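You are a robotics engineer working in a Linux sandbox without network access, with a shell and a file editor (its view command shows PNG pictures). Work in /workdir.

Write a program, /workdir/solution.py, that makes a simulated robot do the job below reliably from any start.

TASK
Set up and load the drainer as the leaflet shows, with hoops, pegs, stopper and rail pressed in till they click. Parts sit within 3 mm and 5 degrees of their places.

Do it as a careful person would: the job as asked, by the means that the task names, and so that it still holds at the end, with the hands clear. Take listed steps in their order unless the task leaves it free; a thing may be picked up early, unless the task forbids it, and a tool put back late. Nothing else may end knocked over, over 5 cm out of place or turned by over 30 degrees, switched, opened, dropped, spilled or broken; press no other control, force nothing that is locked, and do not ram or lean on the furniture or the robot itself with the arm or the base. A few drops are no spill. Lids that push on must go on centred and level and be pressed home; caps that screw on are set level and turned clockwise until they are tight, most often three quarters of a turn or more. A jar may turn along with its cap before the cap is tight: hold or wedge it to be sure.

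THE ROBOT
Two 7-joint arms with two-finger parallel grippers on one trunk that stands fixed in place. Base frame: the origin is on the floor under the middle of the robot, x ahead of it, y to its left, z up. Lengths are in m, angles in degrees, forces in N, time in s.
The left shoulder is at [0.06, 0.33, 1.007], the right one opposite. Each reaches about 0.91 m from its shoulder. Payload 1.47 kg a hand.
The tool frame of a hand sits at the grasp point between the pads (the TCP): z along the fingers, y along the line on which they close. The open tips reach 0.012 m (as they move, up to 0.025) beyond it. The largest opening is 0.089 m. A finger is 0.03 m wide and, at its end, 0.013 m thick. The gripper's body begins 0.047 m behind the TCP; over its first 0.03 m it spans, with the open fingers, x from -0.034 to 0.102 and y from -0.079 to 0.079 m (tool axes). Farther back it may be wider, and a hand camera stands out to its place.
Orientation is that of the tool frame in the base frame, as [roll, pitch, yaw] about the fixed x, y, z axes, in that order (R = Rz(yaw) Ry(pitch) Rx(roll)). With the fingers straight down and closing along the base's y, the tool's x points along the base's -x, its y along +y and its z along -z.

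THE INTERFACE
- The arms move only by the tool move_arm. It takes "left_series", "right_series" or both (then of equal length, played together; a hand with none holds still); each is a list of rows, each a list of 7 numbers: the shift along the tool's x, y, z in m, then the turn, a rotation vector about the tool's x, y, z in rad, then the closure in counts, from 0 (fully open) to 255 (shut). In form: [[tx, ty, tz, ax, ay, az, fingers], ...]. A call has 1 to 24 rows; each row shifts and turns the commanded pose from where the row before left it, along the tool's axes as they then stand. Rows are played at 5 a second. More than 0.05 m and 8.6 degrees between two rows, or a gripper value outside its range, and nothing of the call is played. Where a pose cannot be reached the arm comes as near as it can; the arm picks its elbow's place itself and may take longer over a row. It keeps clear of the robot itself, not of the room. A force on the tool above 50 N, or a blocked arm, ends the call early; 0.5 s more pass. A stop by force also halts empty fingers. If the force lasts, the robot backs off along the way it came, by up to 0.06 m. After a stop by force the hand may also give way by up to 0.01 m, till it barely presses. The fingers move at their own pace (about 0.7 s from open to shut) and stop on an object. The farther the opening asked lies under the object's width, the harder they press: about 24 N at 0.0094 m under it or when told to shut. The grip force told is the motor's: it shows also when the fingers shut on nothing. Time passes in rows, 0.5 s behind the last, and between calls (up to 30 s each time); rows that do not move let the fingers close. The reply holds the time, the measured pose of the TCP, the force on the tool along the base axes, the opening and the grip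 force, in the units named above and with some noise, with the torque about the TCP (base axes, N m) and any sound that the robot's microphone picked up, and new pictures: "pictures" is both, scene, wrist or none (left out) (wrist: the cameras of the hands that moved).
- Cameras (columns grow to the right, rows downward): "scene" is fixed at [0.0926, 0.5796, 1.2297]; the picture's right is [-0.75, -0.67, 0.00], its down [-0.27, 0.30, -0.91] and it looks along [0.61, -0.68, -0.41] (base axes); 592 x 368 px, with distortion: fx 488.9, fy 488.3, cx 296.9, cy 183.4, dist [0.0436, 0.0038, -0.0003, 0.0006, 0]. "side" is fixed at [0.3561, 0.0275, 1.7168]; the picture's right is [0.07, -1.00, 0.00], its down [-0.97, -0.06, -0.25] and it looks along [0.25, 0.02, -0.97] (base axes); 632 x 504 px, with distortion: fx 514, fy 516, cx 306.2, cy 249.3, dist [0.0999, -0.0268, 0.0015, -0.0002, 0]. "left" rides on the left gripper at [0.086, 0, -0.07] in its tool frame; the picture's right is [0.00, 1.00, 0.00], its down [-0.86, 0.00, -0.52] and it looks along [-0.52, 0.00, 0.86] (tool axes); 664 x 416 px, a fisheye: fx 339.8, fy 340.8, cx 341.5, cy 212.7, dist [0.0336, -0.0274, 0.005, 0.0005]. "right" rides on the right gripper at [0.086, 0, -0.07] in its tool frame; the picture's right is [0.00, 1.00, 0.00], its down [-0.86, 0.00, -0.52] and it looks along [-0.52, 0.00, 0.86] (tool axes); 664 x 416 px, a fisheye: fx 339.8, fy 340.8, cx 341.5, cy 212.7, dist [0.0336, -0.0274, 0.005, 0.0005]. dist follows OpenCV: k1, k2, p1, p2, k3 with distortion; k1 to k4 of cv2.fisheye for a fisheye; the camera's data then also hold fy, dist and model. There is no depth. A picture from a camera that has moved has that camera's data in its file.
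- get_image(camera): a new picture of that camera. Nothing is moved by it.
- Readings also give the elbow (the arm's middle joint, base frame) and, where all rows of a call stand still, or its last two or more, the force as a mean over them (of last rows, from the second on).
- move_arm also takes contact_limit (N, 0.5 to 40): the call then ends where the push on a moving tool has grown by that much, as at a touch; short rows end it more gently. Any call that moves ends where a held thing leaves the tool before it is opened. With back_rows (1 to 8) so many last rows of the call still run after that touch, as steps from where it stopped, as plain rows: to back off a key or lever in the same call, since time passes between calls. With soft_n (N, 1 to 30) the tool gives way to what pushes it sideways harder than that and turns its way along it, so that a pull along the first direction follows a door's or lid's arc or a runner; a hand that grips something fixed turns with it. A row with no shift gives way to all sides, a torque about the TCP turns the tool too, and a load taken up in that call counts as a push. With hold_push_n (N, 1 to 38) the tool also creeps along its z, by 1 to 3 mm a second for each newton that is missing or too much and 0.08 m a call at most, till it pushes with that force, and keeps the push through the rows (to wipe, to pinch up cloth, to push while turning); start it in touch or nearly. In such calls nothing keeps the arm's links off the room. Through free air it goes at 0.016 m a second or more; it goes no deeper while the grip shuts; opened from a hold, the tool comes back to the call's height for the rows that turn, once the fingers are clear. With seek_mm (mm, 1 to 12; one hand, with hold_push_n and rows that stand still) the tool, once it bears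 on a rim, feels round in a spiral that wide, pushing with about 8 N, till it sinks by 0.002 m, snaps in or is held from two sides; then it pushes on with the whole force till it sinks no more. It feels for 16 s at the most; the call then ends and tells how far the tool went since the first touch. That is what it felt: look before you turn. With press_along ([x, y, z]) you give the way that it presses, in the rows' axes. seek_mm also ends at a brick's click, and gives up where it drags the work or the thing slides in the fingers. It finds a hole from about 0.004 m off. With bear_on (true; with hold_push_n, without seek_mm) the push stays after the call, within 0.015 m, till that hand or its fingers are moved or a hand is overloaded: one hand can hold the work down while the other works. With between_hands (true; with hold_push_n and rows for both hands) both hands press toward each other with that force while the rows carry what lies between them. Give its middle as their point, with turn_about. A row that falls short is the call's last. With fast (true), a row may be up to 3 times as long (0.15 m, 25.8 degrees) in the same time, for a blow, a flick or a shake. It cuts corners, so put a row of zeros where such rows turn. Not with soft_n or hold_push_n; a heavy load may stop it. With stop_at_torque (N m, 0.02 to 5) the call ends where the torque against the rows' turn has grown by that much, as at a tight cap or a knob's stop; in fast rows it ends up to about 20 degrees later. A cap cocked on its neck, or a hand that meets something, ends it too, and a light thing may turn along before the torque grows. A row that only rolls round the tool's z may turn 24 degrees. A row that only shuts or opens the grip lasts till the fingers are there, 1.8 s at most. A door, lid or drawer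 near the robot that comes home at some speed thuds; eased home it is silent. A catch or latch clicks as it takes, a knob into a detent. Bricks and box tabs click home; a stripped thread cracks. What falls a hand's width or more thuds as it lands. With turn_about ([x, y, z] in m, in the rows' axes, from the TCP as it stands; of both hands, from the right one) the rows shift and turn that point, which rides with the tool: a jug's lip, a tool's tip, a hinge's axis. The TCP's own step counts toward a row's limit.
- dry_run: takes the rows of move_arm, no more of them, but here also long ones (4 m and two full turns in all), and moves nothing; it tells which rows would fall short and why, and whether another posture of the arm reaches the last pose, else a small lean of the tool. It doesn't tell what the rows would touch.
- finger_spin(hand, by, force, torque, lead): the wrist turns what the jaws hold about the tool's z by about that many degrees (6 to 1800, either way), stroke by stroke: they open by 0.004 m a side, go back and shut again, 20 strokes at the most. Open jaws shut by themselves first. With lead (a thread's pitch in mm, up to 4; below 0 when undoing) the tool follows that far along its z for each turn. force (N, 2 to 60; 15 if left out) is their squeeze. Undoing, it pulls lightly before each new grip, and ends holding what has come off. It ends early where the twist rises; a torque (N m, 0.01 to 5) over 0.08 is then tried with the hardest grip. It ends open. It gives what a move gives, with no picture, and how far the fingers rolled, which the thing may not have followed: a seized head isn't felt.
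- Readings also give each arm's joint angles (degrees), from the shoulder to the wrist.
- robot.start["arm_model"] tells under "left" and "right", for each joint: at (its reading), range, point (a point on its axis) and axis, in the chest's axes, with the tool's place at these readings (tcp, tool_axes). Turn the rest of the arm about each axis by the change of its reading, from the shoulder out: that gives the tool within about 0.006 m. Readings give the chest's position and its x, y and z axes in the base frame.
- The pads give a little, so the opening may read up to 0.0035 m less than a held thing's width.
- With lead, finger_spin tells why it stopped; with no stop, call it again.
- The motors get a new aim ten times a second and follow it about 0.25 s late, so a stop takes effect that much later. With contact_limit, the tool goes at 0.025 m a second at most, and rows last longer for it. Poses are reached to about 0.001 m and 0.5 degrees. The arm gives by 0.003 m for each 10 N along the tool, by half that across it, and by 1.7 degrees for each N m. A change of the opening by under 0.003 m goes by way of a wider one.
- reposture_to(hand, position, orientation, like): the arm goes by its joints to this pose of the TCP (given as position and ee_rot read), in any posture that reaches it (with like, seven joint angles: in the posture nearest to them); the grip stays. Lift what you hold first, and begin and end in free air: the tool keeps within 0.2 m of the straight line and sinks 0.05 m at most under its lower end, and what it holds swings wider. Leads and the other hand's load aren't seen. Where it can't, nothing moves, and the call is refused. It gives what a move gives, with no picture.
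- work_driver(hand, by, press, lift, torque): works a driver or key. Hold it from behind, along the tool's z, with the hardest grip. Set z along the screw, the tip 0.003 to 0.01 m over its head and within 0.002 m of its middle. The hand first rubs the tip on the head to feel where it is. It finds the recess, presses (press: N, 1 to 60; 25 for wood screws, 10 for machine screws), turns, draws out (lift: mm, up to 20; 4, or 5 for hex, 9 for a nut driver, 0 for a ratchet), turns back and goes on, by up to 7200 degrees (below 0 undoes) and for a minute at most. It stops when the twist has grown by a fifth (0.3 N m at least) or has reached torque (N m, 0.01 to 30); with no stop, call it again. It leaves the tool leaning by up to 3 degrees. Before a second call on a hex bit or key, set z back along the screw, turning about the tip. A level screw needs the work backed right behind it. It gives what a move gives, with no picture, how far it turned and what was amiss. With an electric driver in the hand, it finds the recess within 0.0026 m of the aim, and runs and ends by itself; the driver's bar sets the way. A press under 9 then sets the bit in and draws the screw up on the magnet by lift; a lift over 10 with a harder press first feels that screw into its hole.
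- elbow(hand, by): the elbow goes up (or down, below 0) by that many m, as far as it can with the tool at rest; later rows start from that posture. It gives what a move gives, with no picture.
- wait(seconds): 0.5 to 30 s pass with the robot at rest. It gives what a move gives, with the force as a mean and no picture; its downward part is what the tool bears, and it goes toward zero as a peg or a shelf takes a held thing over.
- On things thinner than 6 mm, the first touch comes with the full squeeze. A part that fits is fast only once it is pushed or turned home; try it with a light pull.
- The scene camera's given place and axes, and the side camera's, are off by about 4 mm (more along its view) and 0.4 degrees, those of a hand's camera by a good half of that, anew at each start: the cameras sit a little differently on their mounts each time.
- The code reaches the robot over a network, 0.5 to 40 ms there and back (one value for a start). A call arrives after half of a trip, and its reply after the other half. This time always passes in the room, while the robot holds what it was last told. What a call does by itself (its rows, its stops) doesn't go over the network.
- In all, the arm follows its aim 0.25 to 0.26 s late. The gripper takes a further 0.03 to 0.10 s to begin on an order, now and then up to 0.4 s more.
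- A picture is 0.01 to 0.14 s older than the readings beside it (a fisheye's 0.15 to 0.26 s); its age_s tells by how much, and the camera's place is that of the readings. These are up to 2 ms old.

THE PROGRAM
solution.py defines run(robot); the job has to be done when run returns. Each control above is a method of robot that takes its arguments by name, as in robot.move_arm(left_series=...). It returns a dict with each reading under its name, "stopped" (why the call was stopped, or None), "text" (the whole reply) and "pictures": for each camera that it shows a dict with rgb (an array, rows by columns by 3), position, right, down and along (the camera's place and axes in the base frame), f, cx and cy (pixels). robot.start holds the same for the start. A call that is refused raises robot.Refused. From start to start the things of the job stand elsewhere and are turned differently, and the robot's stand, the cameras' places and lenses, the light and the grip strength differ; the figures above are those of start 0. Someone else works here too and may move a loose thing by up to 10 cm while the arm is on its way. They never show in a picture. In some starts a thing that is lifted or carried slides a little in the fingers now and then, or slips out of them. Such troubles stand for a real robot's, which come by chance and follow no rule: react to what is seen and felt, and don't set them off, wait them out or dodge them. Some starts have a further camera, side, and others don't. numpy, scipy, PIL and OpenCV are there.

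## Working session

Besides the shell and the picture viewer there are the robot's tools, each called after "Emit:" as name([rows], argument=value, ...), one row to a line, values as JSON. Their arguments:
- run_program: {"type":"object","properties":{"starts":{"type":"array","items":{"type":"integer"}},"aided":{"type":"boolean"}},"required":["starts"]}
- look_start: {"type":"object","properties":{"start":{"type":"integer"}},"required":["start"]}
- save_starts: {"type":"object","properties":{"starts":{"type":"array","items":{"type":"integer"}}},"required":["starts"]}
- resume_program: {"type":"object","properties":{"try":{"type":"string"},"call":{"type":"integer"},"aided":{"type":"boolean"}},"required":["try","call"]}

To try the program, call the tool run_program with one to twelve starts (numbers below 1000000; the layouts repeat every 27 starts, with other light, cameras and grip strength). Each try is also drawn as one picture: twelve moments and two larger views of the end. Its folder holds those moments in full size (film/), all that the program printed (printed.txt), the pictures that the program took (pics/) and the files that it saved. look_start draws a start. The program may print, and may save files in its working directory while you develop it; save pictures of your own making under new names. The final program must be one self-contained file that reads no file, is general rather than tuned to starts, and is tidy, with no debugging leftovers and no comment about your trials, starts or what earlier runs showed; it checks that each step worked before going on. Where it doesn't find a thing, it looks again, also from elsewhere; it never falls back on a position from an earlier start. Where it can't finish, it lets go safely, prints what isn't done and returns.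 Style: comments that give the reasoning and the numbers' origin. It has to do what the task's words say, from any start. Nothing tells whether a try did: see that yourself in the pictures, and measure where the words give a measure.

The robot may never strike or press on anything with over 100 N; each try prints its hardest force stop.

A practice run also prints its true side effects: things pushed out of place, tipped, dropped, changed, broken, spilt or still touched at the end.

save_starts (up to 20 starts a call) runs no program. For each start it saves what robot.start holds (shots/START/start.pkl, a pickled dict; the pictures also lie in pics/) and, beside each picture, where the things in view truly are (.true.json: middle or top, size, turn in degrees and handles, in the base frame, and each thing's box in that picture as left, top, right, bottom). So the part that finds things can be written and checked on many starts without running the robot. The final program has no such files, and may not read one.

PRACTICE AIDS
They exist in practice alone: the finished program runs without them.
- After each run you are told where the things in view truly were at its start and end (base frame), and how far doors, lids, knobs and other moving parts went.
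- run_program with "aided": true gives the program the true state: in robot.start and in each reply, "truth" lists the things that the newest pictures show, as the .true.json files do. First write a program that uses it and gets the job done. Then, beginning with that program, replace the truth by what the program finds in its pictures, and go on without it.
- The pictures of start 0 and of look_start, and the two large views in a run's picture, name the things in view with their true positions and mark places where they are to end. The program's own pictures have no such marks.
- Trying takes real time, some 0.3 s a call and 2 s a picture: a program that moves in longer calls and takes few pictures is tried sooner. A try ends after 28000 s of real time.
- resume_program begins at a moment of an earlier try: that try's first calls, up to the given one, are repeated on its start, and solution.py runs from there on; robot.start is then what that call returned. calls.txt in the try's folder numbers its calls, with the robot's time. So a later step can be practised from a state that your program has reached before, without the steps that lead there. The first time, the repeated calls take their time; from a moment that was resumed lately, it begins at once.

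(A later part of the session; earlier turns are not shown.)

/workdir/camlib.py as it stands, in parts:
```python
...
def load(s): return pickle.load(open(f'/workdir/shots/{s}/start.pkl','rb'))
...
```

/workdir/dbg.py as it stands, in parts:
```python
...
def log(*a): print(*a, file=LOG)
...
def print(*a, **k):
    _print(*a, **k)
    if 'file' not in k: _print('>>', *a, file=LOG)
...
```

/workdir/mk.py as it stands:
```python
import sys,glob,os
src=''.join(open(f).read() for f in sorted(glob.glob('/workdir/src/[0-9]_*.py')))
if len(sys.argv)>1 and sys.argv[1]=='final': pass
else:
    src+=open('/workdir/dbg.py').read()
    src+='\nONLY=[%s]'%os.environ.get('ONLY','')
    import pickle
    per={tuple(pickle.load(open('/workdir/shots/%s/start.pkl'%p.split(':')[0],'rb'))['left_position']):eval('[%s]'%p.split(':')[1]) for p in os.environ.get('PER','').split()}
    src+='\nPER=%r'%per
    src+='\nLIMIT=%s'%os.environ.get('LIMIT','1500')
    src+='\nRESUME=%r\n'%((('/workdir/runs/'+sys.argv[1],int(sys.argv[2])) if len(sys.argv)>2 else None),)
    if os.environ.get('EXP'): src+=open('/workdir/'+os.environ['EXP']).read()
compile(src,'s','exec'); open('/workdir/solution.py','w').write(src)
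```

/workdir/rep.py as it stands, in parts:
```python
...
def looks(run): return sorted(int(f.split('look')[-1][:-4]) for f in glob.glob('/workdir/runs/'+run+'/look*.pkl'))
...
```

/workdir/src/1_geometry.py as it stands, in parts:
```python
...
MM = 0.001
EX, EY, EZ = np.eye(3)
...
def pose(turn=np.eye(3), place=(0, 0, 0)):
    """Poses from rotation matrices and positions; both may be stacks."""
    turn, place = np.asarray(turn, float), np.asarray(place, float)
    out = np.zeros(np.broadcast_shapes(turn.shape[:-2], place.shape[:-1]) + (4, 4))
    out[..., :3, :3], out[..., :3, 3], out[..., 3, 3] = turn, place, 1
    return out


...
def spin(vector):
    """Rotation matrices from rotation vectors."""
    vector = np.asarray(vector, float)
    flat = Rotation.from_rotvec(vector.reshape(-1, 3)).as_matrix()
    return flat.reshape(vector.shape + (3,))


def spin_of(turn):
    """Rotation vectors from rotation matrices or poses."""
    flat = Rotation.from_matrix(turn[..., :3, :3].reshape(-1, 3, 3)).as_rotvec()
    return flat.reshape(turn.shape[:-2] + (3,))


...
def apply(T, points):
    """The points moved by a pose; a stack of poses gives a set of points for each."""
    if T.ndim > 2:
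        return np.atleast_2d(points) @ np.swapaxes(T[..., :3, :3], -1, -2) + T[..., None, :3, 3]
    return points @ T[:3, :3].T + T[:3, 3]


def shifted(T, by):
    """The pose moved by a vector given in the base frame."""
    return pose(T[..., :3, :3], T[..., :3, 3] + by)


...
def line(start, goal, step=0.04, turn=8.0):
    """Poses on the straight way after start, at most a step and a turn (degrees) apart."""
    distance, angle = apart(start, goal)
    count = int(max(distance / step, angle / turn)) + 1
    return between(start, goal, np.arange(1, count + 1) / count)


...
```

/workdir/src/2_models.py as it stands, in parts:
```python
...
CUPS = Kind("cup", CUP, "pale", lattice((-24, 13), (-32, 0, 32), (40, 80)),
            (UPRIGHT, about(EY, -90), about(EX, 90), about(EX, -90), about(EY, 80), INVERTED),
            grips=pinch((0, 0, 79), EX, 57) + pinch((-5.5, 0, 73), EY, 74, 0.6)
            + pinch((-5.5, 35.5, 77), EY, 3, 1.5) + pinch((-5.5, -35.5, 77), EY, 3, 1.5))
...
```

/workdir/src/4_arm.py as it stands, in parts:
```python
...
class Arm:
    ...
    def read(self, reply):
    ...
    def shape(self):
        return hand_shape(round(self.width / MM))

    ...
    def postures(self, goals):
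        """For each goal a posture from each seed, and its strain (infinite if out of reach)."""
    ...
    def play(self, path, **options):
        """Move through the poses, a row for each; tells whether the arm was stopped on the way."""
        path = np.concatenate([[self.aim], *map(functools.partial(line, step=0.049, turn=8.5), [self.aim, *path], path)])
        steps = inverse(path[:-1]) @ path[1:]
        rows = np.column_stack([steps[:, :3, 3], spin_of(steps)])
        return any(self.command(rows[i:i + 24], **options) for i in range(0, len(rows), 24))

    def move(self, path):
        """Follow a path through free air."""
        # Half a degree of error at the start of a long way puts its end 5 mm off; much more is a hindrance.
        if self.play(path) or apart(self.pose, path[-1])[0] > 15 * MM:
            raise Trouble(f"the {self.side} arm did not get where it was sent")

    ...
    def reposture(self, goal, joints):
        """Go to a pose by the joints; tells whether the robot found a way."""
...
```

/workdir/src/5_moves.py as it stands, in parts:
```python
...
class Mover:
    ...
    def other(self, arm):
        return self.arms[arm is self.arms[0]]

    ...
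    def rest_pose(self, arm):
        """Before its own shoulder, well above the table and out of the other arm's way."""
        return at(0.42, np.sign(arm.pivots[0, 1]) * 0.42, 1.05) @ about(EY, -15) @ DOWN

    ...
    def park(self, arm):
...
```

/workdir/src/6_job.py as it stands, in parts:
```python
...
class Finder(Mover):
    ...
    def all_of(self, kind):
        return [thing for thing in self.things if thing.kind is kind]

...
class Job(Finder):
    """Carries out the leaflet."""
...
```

```bash
cd /workdir && cat x5.py; grep -n "##\|#[0-9]" runs/034_start10/log.txt | tail -75 | cut -c1-110
```

```text
def work(job):
    R=job.arms[1]; goal=at(0.715,-0.12,0.95)@about(EY,-10)@DOWN
    P,S=R.postures(goal); R.reposture(goal,P[np.argmin(S)]); R.aim=goal
    def go(d,n=1,**o):
        R.play(line(R.aim,shifted(R.aim,np.array(d)*MM),np.linalg.norm(d)*MM/(n-0.5)+1e-9),**o)
        return np.r_[(R.pose-goal)[:3,3]*1e3,np.degrees(spin_of(R.pose@inverse(goal)))]
    def show(tag,L):
        L=np.array(L); log('##',tag)
        for i,a in enumerate('xyz'): log('## ',a,' '.join('%.1f'%v for v in L[:,i]))
    show('still',[go((0,0,0)) for _ in range(8)])
    show('y+0.15',[go((0,0.15,0)) for _ in range(24)])
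    show('y-0.15',[go((0,-0.15,0)) for _ in range(24)])
    show('z-0.5',[go((0,0,-0.5)) for _ in range(24)])
    show('z+0.5',[go((0,0,0.5)) for _ in range(24)])
    show('updown1',[go((0,0,12*s)) for _ in range(6) for s in (-1,1)])
    show('updown1 c',[go((0,0,12*s),contact_limit=3) for _ in range(6) for s in (-1,1)])
    show('updown12 c',[go((0,0,12*s),12,contact_limit=3) for _ in range(4) for s in (-1,1)])
    show('still',[go((0,0,0)) for _ in range(8)])
Job.work=work; Job.finish=lambda job:0
107:  #91 t72 r n1  p[ 714.5 -119.8  942.2] e[-0.5  0.2 -0.8] F[-1  0  0] w88.9  
108:  #92 t72 r n1  p[ 714.6 -119.9  943.4] e[-0.4  0.1 -0.1] F[1 0 1] w88.9  
109:  #93 t73 r n1  p[ 714.6 -119.9  943.4] e[-0.4  0.1 -0.6] F[0 0 0] w88.9  
110:  #94 t74 r n1  p[ 714.3 -120.1  944.3] e[-0.7 -0.1 -0.2] F[0 1 0] w88.9  
111:  #95 t75 r n1  p[ 714.3 -120.   944.4] e[-0.7  0.  -0.6] F[0 0 0] w88.9  
112:  #96 t75 r n1  p[ 714.5 -120.   945.3] e[-0.5  0.  -0.2] F[ 0  0 -1] w88.9  
113:  #97 t76 r n1  p[ 714.5 -119.9  945.3] e[-0.5  0.1 -0.7] F[1 0 0] w88.9  
114:  #98 t77 r n1  p[ 714.5 -120.1  946.3] e[-0.5 -0.1 -0.2] F[ 0 -1 -1] w88.9  
115:  #99 t78 r n1  p[ 714.5 -120.   946.4] e[-0.5  0.  -0.6] F[0 0 0] w88.9  
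116:  #100 t78 r n1  p[ 714.6 -120.2  947.2] e[-0.4 -0.2 -0.3] F[ 0  0 -1] w88.9  
117:  #101 t79 r n1  p[ 714.6 -120.1  947.2] e[-0.4 -0.1 -0.8] F[0 0 1] w88.9  
118:  #102 t80 r n1  p[ 714.6 -120.2  948.2] e[-0.4 -0.2 -0.3] F[0 0 0] w88.9  
119:  #103 t81 r n1  p[ 714.6 -120.2  949.2] e[-0.4 -0.2  0.2] F[ 0  0 -1] w88.9  
120:  #104 t81 r n1  p[ 715.5 -120.5  949.5] e[ 0.5 -0.5 -0. ] F[ 0  0 -1] w88.9  
121:  #105 t82 r n1  p[ 715.4 -120.4  949.4] e[ 0.4 -0.4 -0.6] F[ 1  0 -1] w88.9  
122:## z+0.5
123:##  x -0.4 -0.3 -0.6 -0.7 -0.5 -0.2 -0.2 -0.2 -0.5 -0.5 -0.4 -0.4 -0.7 -0.7 -0.5 -0.5 -0.5 -0.5 -0.4 -0.4 
124:##  y -0.1 1.0 0.0 0.1 0.0 1.0 0.9 0.7 0.0 0.2 0.1 0.1 -0.1 0.0 0.0 0.1 -0.1 0.0 -0.2 -0.1 -0.2 -0.2 -0.5 
125:##  z -12.0 -11.8 -10.7 -10.7 -9.8 -8.5 -8.7 -7.4 -7.8 -7.8 -6.6 -6.6 -5.7 -5.6 -4.7 -4.7 -3.7 -3.6 -2.8 -
126:  #106 t83 r n1  p[ 715.1 -120.6  938.6] e[ 0.1 -0.6  0.6] F[1 1 1] w88.9  
127:  #107 t84 r n1  p[ 714.5 -120.7  949.2] e[-0.5 -0.7 -0.8] F[ 0  1 -1] w88.9  
128:  #108 t84 r n1  p[ 714.9 -120.2  938.5] e[-0.1 -0.2  0.5] F[0 0 0] w88.9  
129:  #109 t86 r n1  p[ 714.8 -119.7  949.9] e[-0.2  0.3 -0.1] F[-1  0  0] w88.9  
130:  #110 t87 r n1  p[ 714.4 -120.8  937.8] e[-0.6 -0.8 -0.2] F[0 1 0] w88.9  
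131:  #111 t88 r n1  p[ 714.6 -120.3  949.5] e[-0.4 -0.3 -0.5] F[ 0 -1  0] w88.9  
132:  #112 t88 r n1  p[ 713.9 -120.5  938.3] e[-1.1 -0.5  0.3] F[-1  0  1] w88.9  
133:  #113 t90 r n1  p[ 713.9 -120.7  950. ] e[-1.1 -0.7 -0. ] F[0 1 0] w88.9  
134:  #114 t91 r n1  p[ 714.1 -121.   938.6] e[-0.9 -1.   0.6] F[0 0 0] w88.9  
135:  #115 t92 r n1  p[ 713.9 -120.6  949.8] e[-1.1 -0.6 -0.2] F[1 0 1] w88.9  
136:  #116 t92 r n1  p[ 714.4 -120.6  938.3] e[-0.6 -0.6  0.3] F[0 0 0] w88.9  
137:  #117 t93 r n1  p[ 714.2 -119.5  949.2] e[-0.8  0.5 -0.8] F[0 1 0] w88.9  
138:## updown1
139:##  x 0.1 -0.5 -0.1 -0.2 -0.6 -0.4 -1.1 -1.1 -0.9 -1.1 -0.6 -0.8
140:##  y -0.6 -0.7 -0.2 0.3 -0.8 -0.3 -0.5 -0.7 -1.0 -0.6 -0.6 0.5
141:##  z -11.4 -0.8 -11.5 -0.1 -12.2 -0.5 -11.7 0.0 -11.4 -0.2 -11.7 -0.8
142:  #118 t94 r n1 c3 p[ 714.6 -119.6  936.2] e[-0.4  0.4 -1.8] F[ 0 -1  0] w88.9  
143:  #119 t95 r n1 c3 p[ 714.3 -119.8  949.1] e[-0.7  0.2 -0.9] F[-1  0  0] w88.9  
144:  #120 t96 r n1 c3 p[ 713.5 -118.7  936.6] e[-1.5  1.3 -1.4] F[ 0 -1  0] w88.9  
145:  #121 t97 r n1 c3 p[ 714.7 -119.2  948.7] e[-0.3  0.8 -1.3] F[0 0 0] w88.9  
146:  #122 t98 r n1 c3 p[ 714.8 -119.   937.5] e[-0.2  1.  -0.5] F[ 0  0 -1] w88.9  
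147:  #123 t99 r n1 c3 p[ 714.5 -119.2  949.2] e[-0.5  0.8 -0.8] F[0 1 0] w88.9  
148:  #124 t100 r n1 c3 p[ 714.7 -119.2  937.7] e[-0.3  0.8 -0.3] F[0 0 0] w88.9  
149:  #125 t102 r n1 c3 p[ 714.5 -119.5  949.8] e[-0.5  0.5 -0.2] F[0 1 0] w88.9  
150:  #126 t102 r n1 c3 p[ 713.8 -119.2  937.9] e[-1.2  0.8 -0.1] F[0 0 0] w88.9  
151:  #127 t104 r n1 c3 p[ 714.4 -119.3  950.1] e[-0.6  0.7  0.1] F[0 0 0] w88.9  
152:  #128 t105 r n1 c3 p[ 714.9 -119.9  938.3] e[-0.1  0.1  0.3] F[0 1 0] w88.9  
153:  #129 t106 r n1 c3 p[ 714.5 -120.4  950.5] e[-0.5 -0.4  0.5] F[-1  0  0] w88.9  
154:## updown1 c
155:##  x -0.4 -0.7 -1.5 -0.3 -0.2 -0.5 -0.3 -0.5 -1.2 -0.6 -0.1 -0.5
156:##  y 0.4 0.2 1.3 0.8 1.0 0.8 0.8 0.5 0.8 0.7 0.1 -0.4
157:##  z -13.8 -0.9 -13.4 -1.3 -12.5 -0.8 -12.3 -0.2 -12.1 0.1 -11.7 0.5
158:  #130 t109 r n12 c3 p[ 715.  -120.7  937.1] e[-0.  -0.7 -0.9] F[0 1 0] w88.9  
159:  #131 t112 r n12 c3 p[ 715.7 -120.5  949.6] e[ 0.7 -0.5 -0.4] F[-1  0  0] w88.9  
160:  #132 t114 r n12 c3 p[ 715.1 -120.   936.9] e[ 0.1  0.  -1.1] F[-1  0  0] w88.9  
161:  #133 t117 r n12 c3 p[ 716.  -119.7  949.5] e[ 1.   0.3 -0.5] F[ 1  1 -1] w88.9  
162:  #134 t120 r n12 c3 p[ 715.  -120.5  936.7] e[-0.  -0.5 -1.3] F[1 0 0] w88.9  
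163:  #135 t123 r n12 c3 p[ 715.6 -120.7  950. ] e[ 0.6 -0.7  0. ] F[-1 -1  0] w88.9  
164:  #136 t126 r n12 c3 p[ 714.7 -119.6  937.2] e[-0.3  0.4 -0.8] F[0 0 0] w88.9  
165:  #137 t129 r n12 c3 p[ 715.4 -120.2  949.9] e[ 0.4 -0.2 -0.1] F[-1  0  0] w88.9  
166:## updown12 c
167:##  x 0.0 0.7 0.1 1.0 0.0 0.6 -0.3 0.4
168:##  y -0.7 -0.5 0.0 0.3 -0.5 -0.7 0.4 -0.2
169:##  z -12.9 -0.4 -13.1 -0.5 -13.3 0.0 -12.8 -0.1
170:  #138 t130 r n1  p[ 715.3 -120.2  949.6] e[ 0.3 -0.2 -0.4] F[0 1 0] w88.9  
171:  #139 t131 r n1  p[ 715.3 -120.2  949.6] e[ 0.3 -0.2 -0.4] F[ 0 -1  0] w88.9  
172:  #140 t132 r n1  p[ 715.4 -120.3  949.6] e[ 0.4 -0.3 -0.4] F[0 0 0] w88.9  
173:  #141 t132 r n1  p[ 715.3 -120.2  949.6] e[ 0.3 -0.2 -0.4] F[ 0  0 -1] w88.9  
174:  #142 t133 r n1  p[ 715.3 -120.2  949.6] e[ 0.3 -0.2 -0.4] F[1 0 1] w88.9  
175:  #143 t134 r n1  p[ 715.4 -120.3  949.6] e[ 0.4 -0.3 -0.4] F[ 0 -1 -1] w88.9  
176:  #144 t134 r n1  p[ 715.3 -120.2  949.6] e[ 0.3 -0.2 -0.4] F[ 0 -1  0] w88.9  
177:  #145 t135 r n1  p[ 715.3 -120.2  949.6] e[ 0.3 -0.2 -0.4] F[ 1  0 -1] w88.9  
178:## still
179:##  x 0.3 0.3 0.4 0.3 0.3 0.4 0.3 0.3
180:##  y -0.2 -0.2 -0.3 -0.2 -0.2 -0.3 -0.2 -0.2
181:##  z -0.4 -0.4 -0.4 -0.4 -0.4 -0.4 -0.4 -0.4
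```

```bash
cd /workdir && grep "##" runs/034_start10/log.txt | head -16 | cut -c1-150; python3 - <<'E'
import pickle
d=pickle.load(open('/workdir/shots/0/start.pkl','rb')); print(d['left_joint angles'],d['left_position'],d['left_ee_rot'],d['left_elbow'])
E
grep -n "aim divider" -B14 -A4 runs/041_start69/log.txt | cut -c1-150 | head -64
```

```text
## still
##  x 0.2 0.2 0.2 0.2 0.2 0.2 0.2 0.2
##  y 0.3 0.3 0.4 0.4 0.4 0.3 0.3 0.4
##  z -0.2 -0.2 -0.2 -0.2 -0.2 -0.2 -0.2 -0.2
## y+0.15
##  x 0.2 0.2 0.2 0.2 0.3 0.1 0.1 0.1 0.1 0.1 -0.1 -0.3 -0.3 0.1 0.1 0.1 0.1 0.5 0.6 -0.4 -0.4 -0.3 -0.3 -0.2
##  y 0.4 0.3 0.3 0.3 0.3 0.4 0.4 0.4 0.4 0.4 0.4 0.3 0.4 1.2 1.0 1.0 1.0 2.2 2.0 2.6 2.9 2.6 2.5 2.5
##  z -0.2 -0.2 -0.2 -0.2 0.7 0.0 0.0 0.1 0.0 0.0 -0.1 -0.2 -0.2 -0.3 -0.4 -0.4 -0.4 -0.2 -0.3 -0.2 0.6 -0.1 -0.1 -0.1
## y-0.15
##  x -0.3 -0.3 -0.3 -0.3 0.5 0.4 0.3 0.3 0.3 0.3 -0.8 -0.7 -0.7 0.0 0.0 0.0 0.0 0.0 0.0 0.0 0.0 1.1 1.0 1.1
##  y 2.6 2.5 2.5 2.6 1.9 2.1 1.0 1.2 1.2 1.1 1.8 1.6 1.6 1.4 1.6 1.6 1.6 1.6 1.5 1.6 1.6 0.7 0.8 0.8
##  z -0.1 -0.1 -0.1 -0.1 0.9 0.9 0.9 0.9 0.9 0.9 0.7 0.8 0.8 -0.5 -0.4 -0.4 -0.4 -0.4 -0.4 -0.4 -0.4 -0.2 -0.2 -0.2
## z-0.5
##  x 0.4 -0.6 0.4 0.3 0.3 0.3 0.2 0.2 0.5 -0.6 0.4 0.4 0.6 0.5 0.2 0.1 0.5 0.4 -0.4 -0.3 -0.3 -0.3 -0.5 -0.5
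##  y -0.2 0.4 -0.3 -0.2 -0.1 -0.2 -0.1 -0.2 -0.1 0.2 -0.5 -0.6 -0.5 -0.5 -0.5 -0.5 -0.6 -0.6 0.9 0.7 0.7 -0.1 -0.1 -0.1
##  z -1.4 -1.2 -2.2 -2.2 -2.2 -3.2 -3.3 -3.2 -4.3 -4.7 -4.5 -5.8 -6.8 -6.9 -7.9 -7.9 -8.8 -8.9 -9.7 -9.8 -9.8 -10.9 -12.0 -12.1
[53.2, -26.5, -17.3, 120.3, -7.7, 85.2, -141.7] [0.3602, 0.1538, 1.0924] [-180.0, 0.0, 180.0] [0.022, 0.4073, 1.2891]
434-      fit divider match 0.84 tint 0.46 n[12, 9, 14] moved [ 0.4 -0.1 -0.9] 0.5deg err[ 0.2 -0.6  0.6] tilt 2.8/3 cpu 0.4
435-      fit base match 0.80 tint 0.44 n[92, 71, 9] moved [-0.1  0.6 -0. ] 0.1deg err[0.6 0.7 0.5] tilt 0.0/0 cpu 0.2
436-      fit rail match 0.65 tint 0.15 n[23, 21] moved [-0.1  0.1 -0.6] 0.3deg err[ 0.5  0.4 -0. ] tilt 0.3/0 cpu 0.9
437-   locate rail True 0.0 mm 0.0 deg
438-      fit cup match 0.78 tint 0.61 n[43, 34, 18] moved [-0.8  0.1 -1. ] 0.9deg err[-0.1 -0.2 -0.4] tilt 2.5/2 cpu 0.2
439-   locate cup True 1.6 mm 2.4 deg
440-  #303 t787 r n3 c3.0 p[695.3 -42.  926.8] e[-0.4 -0.2  1. ] F[1 0 0] w37.0  
441-  #304 t787 r n1 c3.0 p[695.5 -42.2 923. ] e[-0.2 -0.4 -0.8] F[0 0 0] w37.0  
442-  #305 t788 r n1 c3.0 p[696.3 -42.5 924.1] e[ 0.6 -0.7  0.3] F[0 0 0] w37.0  
443-  #306 t789 r n1 c3.0 p[696.2 -42.5 924.1] e[ 0.5 -0.7  0.3] F[1 1 0] w37.0  
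444-  #307 t790 r n1 c3.0 p[696.9 -41.8 923.8] e[ 1.2 -0.  -0. ] F[0 0 0] w37.0  
445-  #308 t790 r n1 c3.0 p[694.8 -41.8 924. ] e[-0.9 -0.   0.2] F[0 0 0] w37.0  
446-  #309 t791 r n1 c3.0 p[695. -42. 924.] e[-0.7 -0.2  0.2] F[ 0 -1  0] w37.0  
447-  #310 t792 r n1 c3.0 p[695.6 -41.4 923.7] e[-0.1  0.4 -0.1] F[0 0 0] w37.0  
448:   aim divider True [-0.2 -0.1 85.4]
449-  #311 t793 r n1 c2 p[696.4 -42.3 914.1]  F[ 0  0 -1] w37.0 TOUCH1 heard: pop
450-   suspects [('rail', array([717., -72., 821.]))]
451-   sink divider  [ 0.4  0.6 75.7]
452-  #312 t794 r n1  p[695.3 -39.1 940.3] e[-1.1  3.2  1.1] F[0 1 0] w37.0  
--
529-      fit base match 0.79 tint 0.40 n[118, 69, 17] moved [-0.1 -0.  -0.1] 0.1deg err[0.7 0.2 0.5] tilt 0.0/0 cpu 0.5
530-      fit rail match 0.64 tint 0.39 n[20, 21, 3] moved [ 0.2  0.1 -0.4] 0.2deg err[0.9 0.3 0.1] tilt 0.2/0 cpu 0.8
531-   locate rail True 0.0 mm 0.0 deg
532-      fit cup match 0.76 tint 0.63 n[36, 35, 31] moved [-0.6  0.4 -1. ] 0.8deg err[ 0.1  0.1 -0.4] tilt 2.3/2 cpu 0.2
533-   locate cup True 1.3 mm 2.3 deg
534-  #370 t933 r n3 c3.0 p[690.5 -40.1 982.7] e[-0.2 -0.4  1.1] F[0 0 0] w28.3  
535-  #371 t934 r n1 c3.0 p[690.7 -39.9 980. ] e[ 0.  -0.2  0.4] F[0 0 0] w28.3  
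536-  #372 t934 r n1 c3.0 p[690.7 -39.7 980. ] e[0.  0.  0.4] F[ 0 -1 -1] w28.3  
537-  #373 t935 r n1 c3.0 p[690.8 -39.6 980. ] e[0.1 0.1 0.4] F[0 0 0] w28.3  
538-  #374 t936 r n1 c3.0 p[690.7 -39.5 978.6] e[ 0.   0.2 -1. ] F[0 0 1] w28.3  
539-  #375 t936 r n1 c3.0 p[690.8 -40.3 978.7] e[ 0.1 -0.6 -0.9] F[ 0  0 -1] w28.3  
540-  #376 t937 r n1 c3.0 p[691.  -39.1 980.1] e[0.3 0.6 0.5] F[0 0 0] w28.3  
541-  #377 t938 r n1 c3.0 p[690.7 -40.2 979.9] e[ 0.  -0.5  0.3] F[ 0 -1  1] w28.3  
542-  #378 t939 r n1 c3.0 p[690.7 -39.5 979.1] e[ 0.   0.2 -0.5] F[0 0 0] w28.3  
543:   aim divider True [-0.1  0.2 85. ]
544-  #379 t940 r n1 c2 p[691.8 -40.1 969.1]  F[-1  0  0] w28.3 TOUCH1 heard: pop
545-   suspects [('rail', array([717., -72., 821.]))]
546-   sink divider  [ 0.1  1.3 75. ]
547-  #380 t941 r n1  p[692.8 -38.4 996.1] e[1.  1.7 1. ] F[ 0  0 -1] w28.3  
--
621-  #437 t1073 l n14  p[648.8 138.5 957.8] e[ 0.3 -0.2 -0.1] F[0 0 0] w20.6  
622-   watch [-0.15  0.25  0.02] cpu 0.6
623-  #438 t1074 l n1  p[648.8 138.5 958. ] e[ 0.3 -0.2  0.1] F[-1  0  0] w20.6  
624-      fit divider match 0.82 tint 0.44 n[13, 10, 18] moved [ 2.2 -0.2 -3.6] 1.9deg err[-0.9  0.1  0.6] tilt 3.0/3 cpu 0.4
625-      fit base match 0.77 tint 0.25 n[35, 78, 17] moved [-0.7  0.6 -0.1] 0.3deg err[0.  0.8 0.5] tilt 0.0/0 cpu 0.4
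626-      fit rail match 0.63 tint 0.02 n[16, 21, 3] moved [-0.5 -0.1 -0.6] 0.4deg err[0.2 0.2 0. ] tilt 0.4/0 cpu 0.9
627-   locate rail True 0.0 mm 0.0 deg
628-      fit cup match 0.75 tint 0.58 n[34, 35, 30] moved [-1.1  0.4 -1. ] 1.0deg err[-0.4  0.2 -0.4] tilt 2.4/2 cpu 0.2
629-   locate cup True 1.6 mm 2.4 deg
630-  #439 t1077 r n2 c3.0 p[690.1 -38.7 986.8] e[-1.1  0.4 -0.3] F[-1  0 -1] w27.9  
631-  #440 t1078 r n1 c3.0 p[691.3 -39.4 986.6] e[ 0.1 -0.3  1.5] F[0 0 0] w27.9  
632-  #441 t1079 r n1 c3.0 p[690.5 -38.8 984.9] e[-0.7  0.3 -0.2] F[0 0 1] w27.9  
633-  #442 t1080 r n1 c3.0 p[691.8 -39.5 984.1] e[ 0.6 -0.4 -1. ] F[0 1 0] w27.9  
634-  #443 t1080 r n1 c3.0 p[691.1 -38.9 984.7] e[-0.1  0.2 -0.4] F[ 0  0 -1] w27.9  
635:   aim divider True [ 0.3 -0.1 85.1]
636-  #444 t1082 r n1 c2 p[692.  -38.8 964.9] e[ 0.7  1.1 -1.2] F[0 0 0] w27.9  
637-   sink divider  [-0.6  0.7 65.3]
638-  #445 t1083 r n2  p[691.9 -38.8 964.9] e[ 0.6  1.1 -1.2] F[ 0 -1 -1] w34.8  
639-  #446 t1085 r n5  p[ 675.4  -37.3 1028.5] e[0.6 0.7 0.3] F[0 0 0] w35.3  
```

```bash
cd /workdir && export OMP_NUM_THREADS=1 OPENBLAS_NUM_THREADS=1; cat > t61.py <<'E'
from rep import *
out=[]
for run,n in (('041_start69',302),('041_start69',438),('041_start60',None),('040_start7',None),('040_start0',None),('041_start67',None)):
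    if n is None:
        L=open('/workdir/runs/%s/log.txt'%run).read().split('aim divider')[-2]
        import re; last=int(re.findall(r'  #(\d+) ',L)[-1]); n=max(k for k in looks(run) if k<last)
    j,V,tr=load(run,n); a=[a for a in j.arms if a.load][0]
    goal=j.all_of(CUPS)[0].pose
    print(run,n,a.side,a.pose[:3,3],a.pose[:3,2],a.pose[:3,0],np.degrees(a.joints).round(),a.hold[:3,3])
    out.append((a.side,a.pose.round(5).tolist(),a.joints.round(4).tolist(),a.hold.round(5).tolist()))
open('post.txt','w').write('POST=%r\n'%out)
E
python3 t61.py; cat post.txt > x9.py; cat >> x9.py <<'E'
def work(job):
    data=[]
    for k,(side,P,q,hold) in enumerate(POST):
        if k in (4,5): continue
        R=job.arms[side=='right']; job.park(job.other(R)) if False else None
        P=np.array(P); P=pose(spin(spin_of(P)),P[:3,3]); hold=np.array(hold); top=shifted(P,0.06*EZ)
        O=job.other(R); rest=job.rest_pose(O); Q,S=O.postures(rest); O.reposture(rest,Q[np.argmin(S)])
        ok=R.reposture(shifted(top,0.06*EZ),np.array(q)); log('##',k,side,ok)
        if not ok: continue
        R.move(line(R.aim,top)); foot=hold[:3,3]
        def off(): return (apply(R.pose,foot)-apply(top,foot))*1e3+(0,0,100)
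        for rep in range(6):
            for name,step,gain,opt in (('g1',1,0.4,dict(contact_limit=2)),('g2',2,0.4,dict(contact_limit=2)),('p1',1,0.4,{}),('o1',1,0,{}),('slow',0,0,dict(contact_limit=2)),('slowp',0,0,{}),('one',0,0,{})):
                R.move(line(R.aim,top)); corr=np.zeros(3); L=[]
                R.play(line(R.aim,shifted(top,-9*MM*EZ),3.1*MM),**opt); L.append(off())
                if step:
                    for h in np.arange(91-step,72.9,-step):
                        corr[:2]-=gain*off()[:2]
                        R.play([shifted(top,(corr+(0,0,h-100))*MM)],**opt); L.append(off())
                else:
                    R.play(line(R.aim,shifted(top,-15*MM*EZ),1.1*MM),**opt); L.append(off())
                    R.play(line(R.aim,shifted(top,-24*MM*EZ),(30 if name=='one' else 1.01)*MM),**opt); L.append(off())
                data.append((k,name,np.array(L))); pickle.dump(data,open('glide.pkl','wb'))
        R.move(line(R.aim,shifted(top,0.06*EZ)))
Job.work=work; Job.finish=lambda job:0
E
EXP=x9.py LIMIT=3000 python3 mk.py
```

```text
041_start69 302 right [ 0.7  -0.04  0.94] [ 1.   -0.   -0.05] [0.05 0.05 1.  ] [ 91.  98. -89. 116.  -4. -25.  99.] [-0.05  0.    0.02]
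041_start69 438 right [ 0.69 -0.04  0.99] [ 0.71 -0.03 -0.71] [-0.71 -0.03 -0.71] [  29.   22.   -1.   98.  -50.   27. -114.] [0.06 0.   0.09]
041_start60 229 right [ 0.7 -0.1  1. ] [ 0.99 -0.   -0.17] [0.17 0.01 0.99] [   7.   19.   21.  114. -137.   42.  143.] [-0.1   0.    0.04]
040_start7 300 left [ 0.69 -0.09  0.99] [ 0.71 -0.03 -0.7 ] [-0.7  -0.03 -0.71] [  44.   36.   -9.   80.  -39.   33. -113.] [0.06 0.   0.09]
040_start0 228 right [ 0.69 -0.09  0.99] [ 0.71 -0.03 -0.71] [0.71 0.02 0.7 ] [ 43.  19. -23. 106. -37.  18.  55.] [-0.06  0.    0.09]
041_start67 285 right [ 0.7  -0.19  0.99] [ 1.   -0.01 -0.08] [0.08 0.02 1.  ] [ 28.  34.  -8. 123.  25. -62.  -7.] [-0.1   0.    0.03]
```

Emit:
run_program(starts=[0])

```text
start 0: the program ran to its end; ended at 1742 s after 2008 calls; force stops 0; side effects: none; picture: runs/042_start0/film.png
truly, at the start (base frame, m): drainer base middle [0.701, -0.005, 0.767], turned -90.0 degrees; hooked cutlery cup middle [0.711, -0.283, 0.796], turned 17.0 degrees; cup divider middle [0.593, -0.141, 0.756], turned 25.0 degrees; saucer middle [0.716, 0.191, 0.813], turned -90.0 degrees; saucer middle [0.716, 0.256, 0.813], turned -90.0 degrees; amber tea glass middle [0.571, 0.185, 0.788], turned -90.0 degrees; amber tea glass middle [0.571, 0.275, 0.788], turned -90.0 degrees; saucer hoop middle [0.561, 0.105, 0.791], turned -90.0 degrees; saucer hoop middle [0.561, 0.06, 0.791], turned -90.0 degrees; saucer hoop middle [0.561, 0.015, 0.791], turned -90.0 degrees; orange peg middle [0.561, -0.035, 0.781], turned -90.0 degrees; orange peg middle [0.561, -0.08, 0.781], turned -90.0 degrees; black drain stopper middle [0.607, -0.322, 0.764], turned 60.0 degrees; steel rail middle [0.711, -0.19, 0.812],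 turned -90.0 degrees
truly, at the end (base frame, m): drainer base middle [0.701, -0.005, 0.767], turned -90.0 degrees; hooked cutlery cup middle [0.711, -0.283, 0.796], turned 17.0 degrees; cup divider middle [0.593, -0.141, 0.756], turned 25.0 degrees; saucer middle [0.716, 0.191, 0.813], turned -90.0 degrees; saucer middle [0.716, 0.256, 0.813], turned -90.0 degrees; amber tea glass middle [0.571, 0.185, 0.788], turned -90.0 degrees; amber tea glass middle [0.571, 0.275, 0.788], turned -90.0 degrees; saucer hoop middle [0.561, 0.105, 0.791], turned -90.0 degrees; saucer hoop middle [0.561, 0.06, 0.791], turned -90.0 degrees; saucer hoop middle [0.561, 0.015, 0.791], turned -90.0 degrees; orange peg middle [0.561, -0.035, 0.781], turned -90.0 degrees; orange peg middle [0.561, -0.08, 0.781], turned -90.0 degrees; black drain stopper middle [0.607, -0.322, 0.764], turned 60.0 degrees; steel rail middle [0.711, -0.19, 0.812], turned -90.0 degrees; drainer leaflet middle [0.899, -0.005, 0.873], turned -90.0 degrees; brown parts board middle [0.656, -0.005, 0.778], turned -90.0 degrees
Not done: hoop, hoop, hoop, peg, peg, stopper, rail, cup, divider, saucer, saucer, glass, glass
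```

```bash
cd /workdir; grep "##" runs/042_start0/log.txt; cat > t62.py <<'E'
import pickle,numpy as np,collections,sys
np.set_printoptions(precision=2,suppress=True,linewidth=200)
D=pickle.load(open(sys.argv[1]+'/glide.pkl','rb'))
G=collections.defaultdict(list)
for k,name,L in D: G[name,k].append(L)
for (name,k),Ls in sorted(G.items()):
    A=np.array(Ls)
    if A.shape[1]>3:
        B=A[:,A.shape[1]//3:]
        print(name,k,'mean',B.mean((0,1))[:2],'sd',B.std((0,1))[:2],'step sd',np.diff(B,axis=1).std((0,1)),'max|.|',np.abs(B[...,:2]).max(1).mean(0))
    else:
        d=A[:,2]-A[:,1]
        print(name,k,'end mean',A[:,2].mean(0),'sd',A[:,2].std(0),'change mean',d.mean(0)[:2],'sd',d.std(0)[:2])
for name in ('g1','o1'):
  for L in G[name,1][:2]: print(name); print(L.T.round(1))
E
python3 t62.py runs/042_start0
```

```text
## 0 right True
## 1 right True
## 2 right True
## 3 left True
g1 0 mean [0.02 0.03] sd [0.35 0.48] step sd [0.48 0.68 0.48] max|.| [0.76 0.95]
g1 1 mean [0.02 0.04] sd [0.46 0.51] step sd [0.69 0.74 0.37] max|.| [0.87 1.07]
g1 2 mean [-0.01  0.02] sd [0.45 0.41] step sd [0.63 0.56 0.49] max|.| [0.98 0.86]
g1 3 mean [-0.05 -0.  ] sd [0.47 0.42] step sd [0.67 0.67 0.64] max|.| [1.12 0.75]
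g2 0 mean [ 0.07 -0.08] sd [0.4  0.44] step sd [0.55 0.43 0.58] max|.| [0.7  0.69]
g2 1 mean [-0.01 -0.08] sd [0.46 0.41] step sd [0.67 0.61 0.57] max|.| [0.82 0.61]
g2 2 mean [ 0.12 -0.09] sd [0.43 0.49] step sd [0.67 0.77 0.58] max|.| [0.8  0.83]
g2 3 mean [ 0.09 -0.14] sd [0.44 0.4 ] step sd [0.57 0.51 0.6 ] max|.| [0.78 0.75]
o1 0 mean [ 0.94 -0.66] sd [0.62 0.78] step sd [0.52 0.5  0.46] max|.| [1.6  1.61]
o1 1 mean [ 0.4  -2.43] sd [0.44 1.34] step sd [0.41 0.76 0.61] max|.| [1.   3.07]
o1 2 mean [ 0.24 -0.85] sd [0.76 1.12] step sd [0.56 0.66 0.49] max|.| [1.26 1.73]
o1 3 mean [ 0.41 -0.8 ] sd [1.21 1.41] step sd [0.46 0.48 0.5 ] max|.| [1.68 2.09]
one 0 end mean [ 1.16 -0.6  76.35] sd [1.68 1.44 0.51] change mean [-0.54  0.48] sd [0.8  1.79]
one 1 end mean [ 0.06 -2.47 76.99] sd [0.36 1.9  0.7 ] change mean [-0.28  0.8 ] sd [0.35 2.53]
one 2 end mean [-0.04  0.22 75.13] sd [0.73 1.19 1.38] change mean [-0.57  0.74] sd [0.27 0.47]
one 3 end mean [ 0.61 -1.49 77.23] sd [0.89 1.68 0.92] change mean [-0.02 -0.29] sd [0.72 0.39]
p1 0 mean [0.02 0.03] sd [0.4  0.45] step sd [0.51 0.46 0.5 ] max|.| [0.83 0.89]
p1 1 mean [ 0.04 -0.05] sd [0.41 0.41] step sd [0.66 0.58 0.45] max|.| [0.79 0.91]
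p1 2 mean [-0.02  0.03] sd [0.48 0.49] step sd [0.72 0.69 0.48] max|.| [0.96 0.99]
p1 3 mean [0.02 0.04] sd [0.39 0.49] step sd [0.6  0.68 0.77] max|.| [0.8  0.93]
slow 0 end mean [ 2.26 -1.9  76.08] sd [0.61 0.6  0.56] change mean [ 0.83 -0.2 ] sd [0.41 0.47]
slow 1 end mean [ 0.17 -2.   76.91] sd [0.21 1.84 0.9 ] change mean [ 0.18 -0.57] sd [0.42 0.53]
slow 2 end mean [ 0.48 -0.31 75.11] sd [0.72 1.32 1.45] change mean [-0.11  0.95] sd [0.98 2.52]
slow 3 end mean [ 0.44 -1.29 77.06] sd [1.14 1.07 0.54] change mean [-0.02 -0.28] sd [1.54 1.27]
slowp 0 end mean [ 2.94 -3.23 75.83] sd [0.8  0.91 0.53] change mean [ 0.08 -0.85] sd [0.75 0.55]
slowp 1 end mean [ 0.35 -2.74 77.14] sd [0.8  1.54 0.4 ] change mean [ 0.13 -0.69] sd [1.13 0.78]
slowp 2 end mean [ 0.58 -0.68 74.36] sd [0.6  1.31 1.85] change mean [0.13 0.07] sd [0.48 0.58]
slowp 3 end mean [ 0.28 -1.82 77.19] sd [0.87 1.24 0.84] change mean [-0.14 -0.36] sd [0.62 0.62]
g1
[[-0.3 -0.4 -0.1 -0.2  0.6  0.8 -0.  -0.1 -0.8  0.7 -0.7 -0.8  0.3  0.2  0.8  0.1 -0.  -0.4 -0.3]
 [-0.5 -0.1 -0.5 -0.3  0.2 -0.1  0.8  0.7 -0.1 -0.2 -0.1 -0.4  0.4  0.5 -0.6  0.1  0.  -0.4 -0.1]
 [89.8 89.8 89.2 88.  87.6 86.5 85.4 84.4 83.3 82.2 80.9 80.2 78.8 77.9 76.9 75.6 74.7 74.3 73.3]]
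g1
[[ 0.1  0.1 -0.3 -0.5  0.4  0.4  0.3  0.4 -0.3 -0.2  0.4 -0.1 -0.2 -0.3  0.7  0.5 -0.1 -0.  -0.1]
 [-3.5 -2.  -1.1 -1.1 -0.3 -0.4 -0.7 -0.5  0.2  0.1  0.7 -0.1 -0.1 -0.2 -1.1  0.6  0.4  0.1  0.1]
 [92.  90.4 90.1 89.  87.5 87.8 86.8 85.4 84.5 83.4 82.2 81.3 80.3 79.1 78.2 77.1 76.7 75.1 73.7]]
o1
[[ 0.4  0.4  0.3 -0.1 -0.  -0.2 -0.2 -0.  -0.  -0.1 -0.1 -0.2  0.5  0.4  0.4 -0.  -0.1 -0.   0.1]
 [-0.6 -0.7 -0.7 -1.2 -0.9 -1.  -1.  -0.8 -0.8 -0.8 -0.8 -0.9 -1.6 -1.5 -1.6 -1.6 -1.6 -1.8 -1.7]
 [90.7 89.8 88.4 88.5 87.1 86.2 86.2 84.9 83.8 82.7 81.4 80.5 79.6 78.1 78.  76.5 75.5 74.3 73.4]]
o1
[[ 0.1  0.6  0.4  0.4  0.3  0.5 -0.2 -0.5  0.4  0.3  0.6 -0.1  0.5 -0.4 -0.5 -0.5  0.1  0.4  0.3]
 [-4.  -4.  -4.1 -4.1 -4.1 -3.6 -3.1 -4.  -3.6 -3.6 -4.6 -3.6 -4.7 -4.9 -4.9 -4.9  0.4  0.1 -0.1]
 [92.4 91.6 90.4 90.5 89.2 86.9 86.9 84.6 83.9 84.1 82.5 81.4 80.1 79.3 78.  78.  75.2 73.5 72.4]]
```

```bash
cd /workdir && grep -c TOUCH runs/042_start0/log.txt; grep -n "## 1" -A100 runs/042_start0/log.txt | sed 's/ F\[.*\] w[0-9.]*//; s/  */ /g; s/^[0-9]*-//' | awk '{printf "%s | ", $0; if (NR%2==0) print ""}' | cut -c1-190
```

```text
0
506:## 1 right True |  #505 t429 r n2 p[ 692.7 -36.3 1052.2] e[-0.5 1. -1.3]  | 
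 #506 t430 r n1 p[ 692.6 -36.5 1052.4] e[-0.6 0.8 -1.1]  |  #507 t431 r n3 c2 p[ 692.9 -37.6 1043.3] e[-0.3 -0.3 -1.2]  | 
 #508 t432 r n1 c2 p[ 692.8 -37.4 1043.3] e[-0.5 -0.3 -0.2]  |  #509 t433 r n1 c2 p[ 693.1 -37.6 1042.7] e[-0.4 -0.6 0.2]  | 
 #510 t433 r n1 c2 p[ 693. -37.4 1041.5] e[-0.5 -0.6 0. ]  |  #511 t434 r n1 c2 p[ 693.8 -36.9 1041.1] e[ 0.2 -0.2 0.6]  | 
 #512 t435 r n1 c2 p[ 694. -37.2 1040. ] e[ 0.6 -0.4 0.5]  |  #513 t436 r n1 c2 p[ 693.2 -36.3 1038.9] e[0.1 0.5 0.4]  | 
 #514 t436 r n1 c2 p[ 693.1 -36.4 1037.9] e[0. 0.7 0.4]  |  #515 t437 r n1 c2 p[ 692.4 -37.2 1036.8] e[-0.7 0.2 0.3]  | 
 #516 t438 r n1 c2 p[ 693.9 -37.3 1035.7] e[0.5 0. 0.2]  |  #517 t438 r n1 c2 p[ 692.5 -37.2 1034.4] e[-0.7 0. -0.1]  | 
 #518 t439 r n1 c2 p[ 692.4 -37.5 1033.7] e[-1. -0.3 0.2]  |  #519 t440 r n1 c2 p[ 693.5 -36.7 1032.3] e[-0.3 0.3 -0.2]  | 
 #520 t440 r n1 c2 p[ 693.4 -36.6 1031.4] e[-0.2 0.6 -0.1]  |  #521 t441 r n1 c2 p[ 694. -37.7 1030.4] e[ 0.4 -0.3 -0.1]  | 
 #522 t442 r n1 c2 p[ 693.3 -37. 1029.1] e[ 0. 0.2 -0.4]  |  #523 t443 r n1 c2 p[ 693.2 -37.1 1028.2] e[-0. 0.1 -0.3]  | 
 #524 t443 r n1 c2 p[ 692.8 -37.5 1027.8] e[-0.4 -0.3 0.3]  |  #525 t444 r n1 c2 p[ 692.9 -37.2 1026.8] e[-0.5 -0.1 0.3]  | 
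 #526 t445 r n1 p[ 693. -36.9 1053.1] e[-0.2 0.4 -0.4]  |  #527 t446 r n3 c2 p[ 693.5 -37.3 1044.2] e[ 0.3 -0. -0.3]  | 
 #528 t447 r n1 c2 p[ 693.6 -37.2 1042.8] e[0.4 0. 0.3]  |  #529 t448 r n1 c2 p[ 693.1 -37.8 1040.3] e[ 0.1 -0.6 -0.2]  | 
 #530 t448 r n1 c2 p[ 693. -37.5 1038. ] e[-0. -0.6 -0.5]  |  #531 t449 r n1 c2 p[ 693. -37.3 1036.6] e[-0.1 -0.6 0.1]  | 
 #532 t450 r n1 c2 p[ 693. -37.5 1033.8] e[-0.2 -0.8 -0.7]  |  #533 t450 r n1 c2 p[ 693.1 -37.5 1032.8] e[-0.2 -1. 0.3]  | 
 #534 t451 r n1 c2 p[ 693. -37.5 1030.7] e[-0.3 -1.2 0.2]  |  #535 t452 r n1 c2 p[ 693.9 -36.8 1029.6] e[ 0.5 -0.6 1.1]  | 
 #536 t452 r n1 c2 p[ 693.1 -37.6 1026.6] e[-0. -1.3 0.1]  |  #537 t453 r n1 p[ 694.3 -38.5 1053.6] e[ 1.1 -1.2 0.1]  | 
 #538 t454 r n3 p[ 693.6 -37.9 1043.7] e[ 0.4 -0.6 -0.8]  |  #539 t455 r n1 p[ 692.9 -37.1 1043.7] e[-0.1 -0.1 0.2]  | 
 #540 t456 r n1 p[ 693. -37.2 1043.8] e[-0.2 -0.2 1.3]  |  #541 t457 r n1 p[ 692.9 -37.3 1042.8] e[-0.4 -0.4 1.3]  | 
 #542 t457 r n1 p[ 693.1 -37. 1041.6] e[-0.3 -0.1 1.1]  |  #543 t458 r n1 p[ 693.6 -36.9 1039.5] e[0.2 0. 0. ]  | 
 #544 t459 r n1 p[ 693.4 -36.9 1038.9] e[0.1 0.1 0.4]  |  #545 t460 r n1 p[ 693.4 -37. 1038.5] e[0.2 0.1 1. ]  | 
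 #546 t460 r n1 p[ 693.5 -37. 1037.2] e[0.4 0.1 0.7]  |  #547 t461 r n1 p[ 692.7 -37.7 1036.2] e[-0.3 -0.6 0.7]  | 
 #548 t462 r n1 p[ 693.2 -37.1 1035.2] e[ 0. -0.2 0.7]  |  #549 t462 r n1 p[ 693. -37.3 1034. ] e[-0.2 -0.4 0.5]  | 
 #550 t463 r n1 p[ 693.3 -37.3 1032.8] e[ 0. -0.5 0.3]  |  #551 t464 r n1 p[ 693.1 -37.3 1032. ] e[-0.1 -0.6 0.5]  | 
 #552 t465 r n1 p[ 693.2 -37.4 1030.6] e[-0.1 -0.7 0.1]  |  #553 t465 r n1 p[ 693.2 -37.5 1029.5] e[-0.1 -1. 0. ]  | 
 #554 t466 r n1 p[ 693.9 -36.7 1028.4] e[ 0.6 -0.3 -0.1]  |  #555 t467 r n1 p[ 693.1 -37.6 1027.4] e[ 0.1 -1.1 -0.1]  | 
 #556 t467 r n1 p[ 693.3 -36. 1026.4] e[ 0.2 0.3 -0.1]  |  #557 t468 r n1 p[ 693.4 -35.9 1052.8] e[ 0.2 1.4 -0.7]  | 
 #558 t469 r n3 p[ 693.6 -37.7 1044.2] e[ 0.4 -0.4 -0.3]  |  #559 t470 r n1 p[ 693.6 -37.8 1043.3] e[ 0.4 -0.5 -0.2]  | 
 #560 t471 r n1 p[ 693.5 -37.8 1041.9] e[ 0.3 -0.5 -0.6]  |  #561 t472 r n1 p[ 693.1 -38.3 1042. ] e[-0.1 -1. 0.5]  | 
 #562 t472 r n1 p[ 693.2 -38. 1040.6] e[ 0. -0.7 0.1]  |  #563 t473 r n1 p[ 693. -38.1 1039.7] e[-0.2 -0.8 0.2]  | 
 #564 t474 r n1 p[ 693. -38.1 1039.7] e[-0.2 -0.8 1.2]  |  #565 t474 r n1 p[ 693.2 -37.9 1038.4] e[ 0. -0.6 0.9]  | 
 #566 t475 r n1 p[ 693.2 -37.9 1037.3] e[ 0. -0.6 0.8]  |  #567 t476 r n1 p[ 693.1 -37.9 1036.2] e[-0.1 -0.6 0.7]  | 
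 #568 t477 r n1 p[ 693.1 -37.9 1034.9] e[-0.1 -0.6 0.4]  |  #569 t477 r n1 p[ 693. -38. 1034.] e[-0.2 -0.7 0.5]  | 
 #570 t478 r n1 p[ 693.7 -38.7 1033.1] e[ 0.5 -1.4 0.6]  |  #571 t479 r n1 p[ 693.6 -38.6 1031.6] e[ 0.4 -1.3 0.1]  | 
 #572 t479 r n1 p[ 693.6 -38.7 1031.5] e[ 0.4 -1.4 1. ]  |  #573 t480 r n1 p[ 693.2 -38.7 1030. ] e[ 0. -1.4 0.5]  | 
 #574 t481 r n1 p[ 693.1 -38.7 1029. ] e[-0.1 -1.4 0.5]  |  #575 t482 r n1 p[ 693.2 -38.9 1027.8] e[ 0. -1.6 0.3]  | 
 #576 t482 r n1 p[ 693.3 -38.8 1026.9] e[ 0.1 -1.5 0.4]  |  #577 t483 r n1 p[ 693.5 -37.9 1055.2] e[ 0.3 -0.6 1.7]  | 
 #578 t484 r n3 c2 p[ 693.4 -37.7 1044.9] e[ 0.2 -0.4 0.4]  |  #579 t486 r n6 c2 p[ 692.7 -39.3 1039. ] e[-0.5 -2. 0.5]  | 
 #580 t488 r n9 c2 p[ 693.5 -39.4 1030.3] e[ 0.3 -2.1 0.8]  |  #581 t489 r n1 p[ 693.5 -38.8 1053.8] e[ 0.3 -1.5 0.3]  | 
 #582 t490 r n3 p[ 693.5 -39.1 1045. ] e[ 0.3 -1.8 0.5]  |  #583 t492 r n6 p[ 693.2 -39.9 1039.5] e[ 0. -2.6 1. ]  | 
 #584 t494 r n9 p[ 692.8 -40.7 1031. ] e[-0.4 -3.4 1.5]  |  #585 t495 r n1 p[ 692. -40.2 1055.3] e[-1.2 -2.9 1.8]  | 
 #586 t496 r n3 p[ 693.1 -41. 1045.7] e[-0.1 -3.7 1.2]  |  #587 t498 r n6 p[ 693.3 -40.7 1039. ] e[ 0.1 -3.4 0.5]  | 
 #588 t499 r n1 p[ 693.4 -40.5 1030.2] e[ 0.2 -3.2 0.7]  |  #589 t500 r n1 p[ 692.3 -41.5 1053. ] e[-0.9 -4.2 -0.5]  | 
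 #590 t501 r n3 c2 p[ 693.5 -40.6 1045.5] e[ 0.3 -3.3 1. ]  |  #591 t501 r n1 c2 p[ 693.5 -39.1 1043.9] e[ 0.3 -3.2 0.4]  | 
 #592 t502 r n1 c2 p[ 692.9 -38.2 1043.6] e[-0.2 -3.1 1.1]  |  #593 t503 r n1 c2 p[ 692.7 -38.2 1042.5] e[-0.5 -3.5 1. ]  | 
 #594 t504 r n1 c2 p[ 693.6 -37.4 1041. ] e[ 0.2 -3.2 0.5]  |  #595 t504 r n1 c2 p[ 693.6 -37.5 1041.3] e[ 0.3 -3.4 1.8]  | 
 #596 t505 r n1 c2 p[ 693.5 -37.8 1040.3] e[ 0.4 -3.9 1.8]  |  #597 t506 r n1 c2 p[ 693.6 -37.6 1038.9] e[ 0.6 -3.9 1.4]  | 
 #598 t506 r n1 c2 p[ 692.9 -36.9 1038. ] e[ 0. -3.4 1.5]  |  #599 t507 r n1 c2 p[ 693. -37. 1036.9] e[ 0. -3.5 1.4]  | 
 #600 t508 r n1 c2 p[ 693.6 -36.4 1035.7] e[ 0.5 -2.8 1.2]  |  #601 t508 r n1 c2 p[ 693.1 -37.2 1034.8] e[ 0.2 -3.3 1.3]  | 
 #602 t509 r n1 c2 p[ 693. -37.2 1033.8] e[ 0.1 -3.4 1.3]  |  #603 t510 r n1 c2 p[ 692.9 -37.3 1032.6] e[-0.1 -3.5 1.1]  | 
 #604 t511 r n1 c2 p[ 693.9 -38.2 1031.7] e[ 0.7 -4.5 1.2]  | 
```

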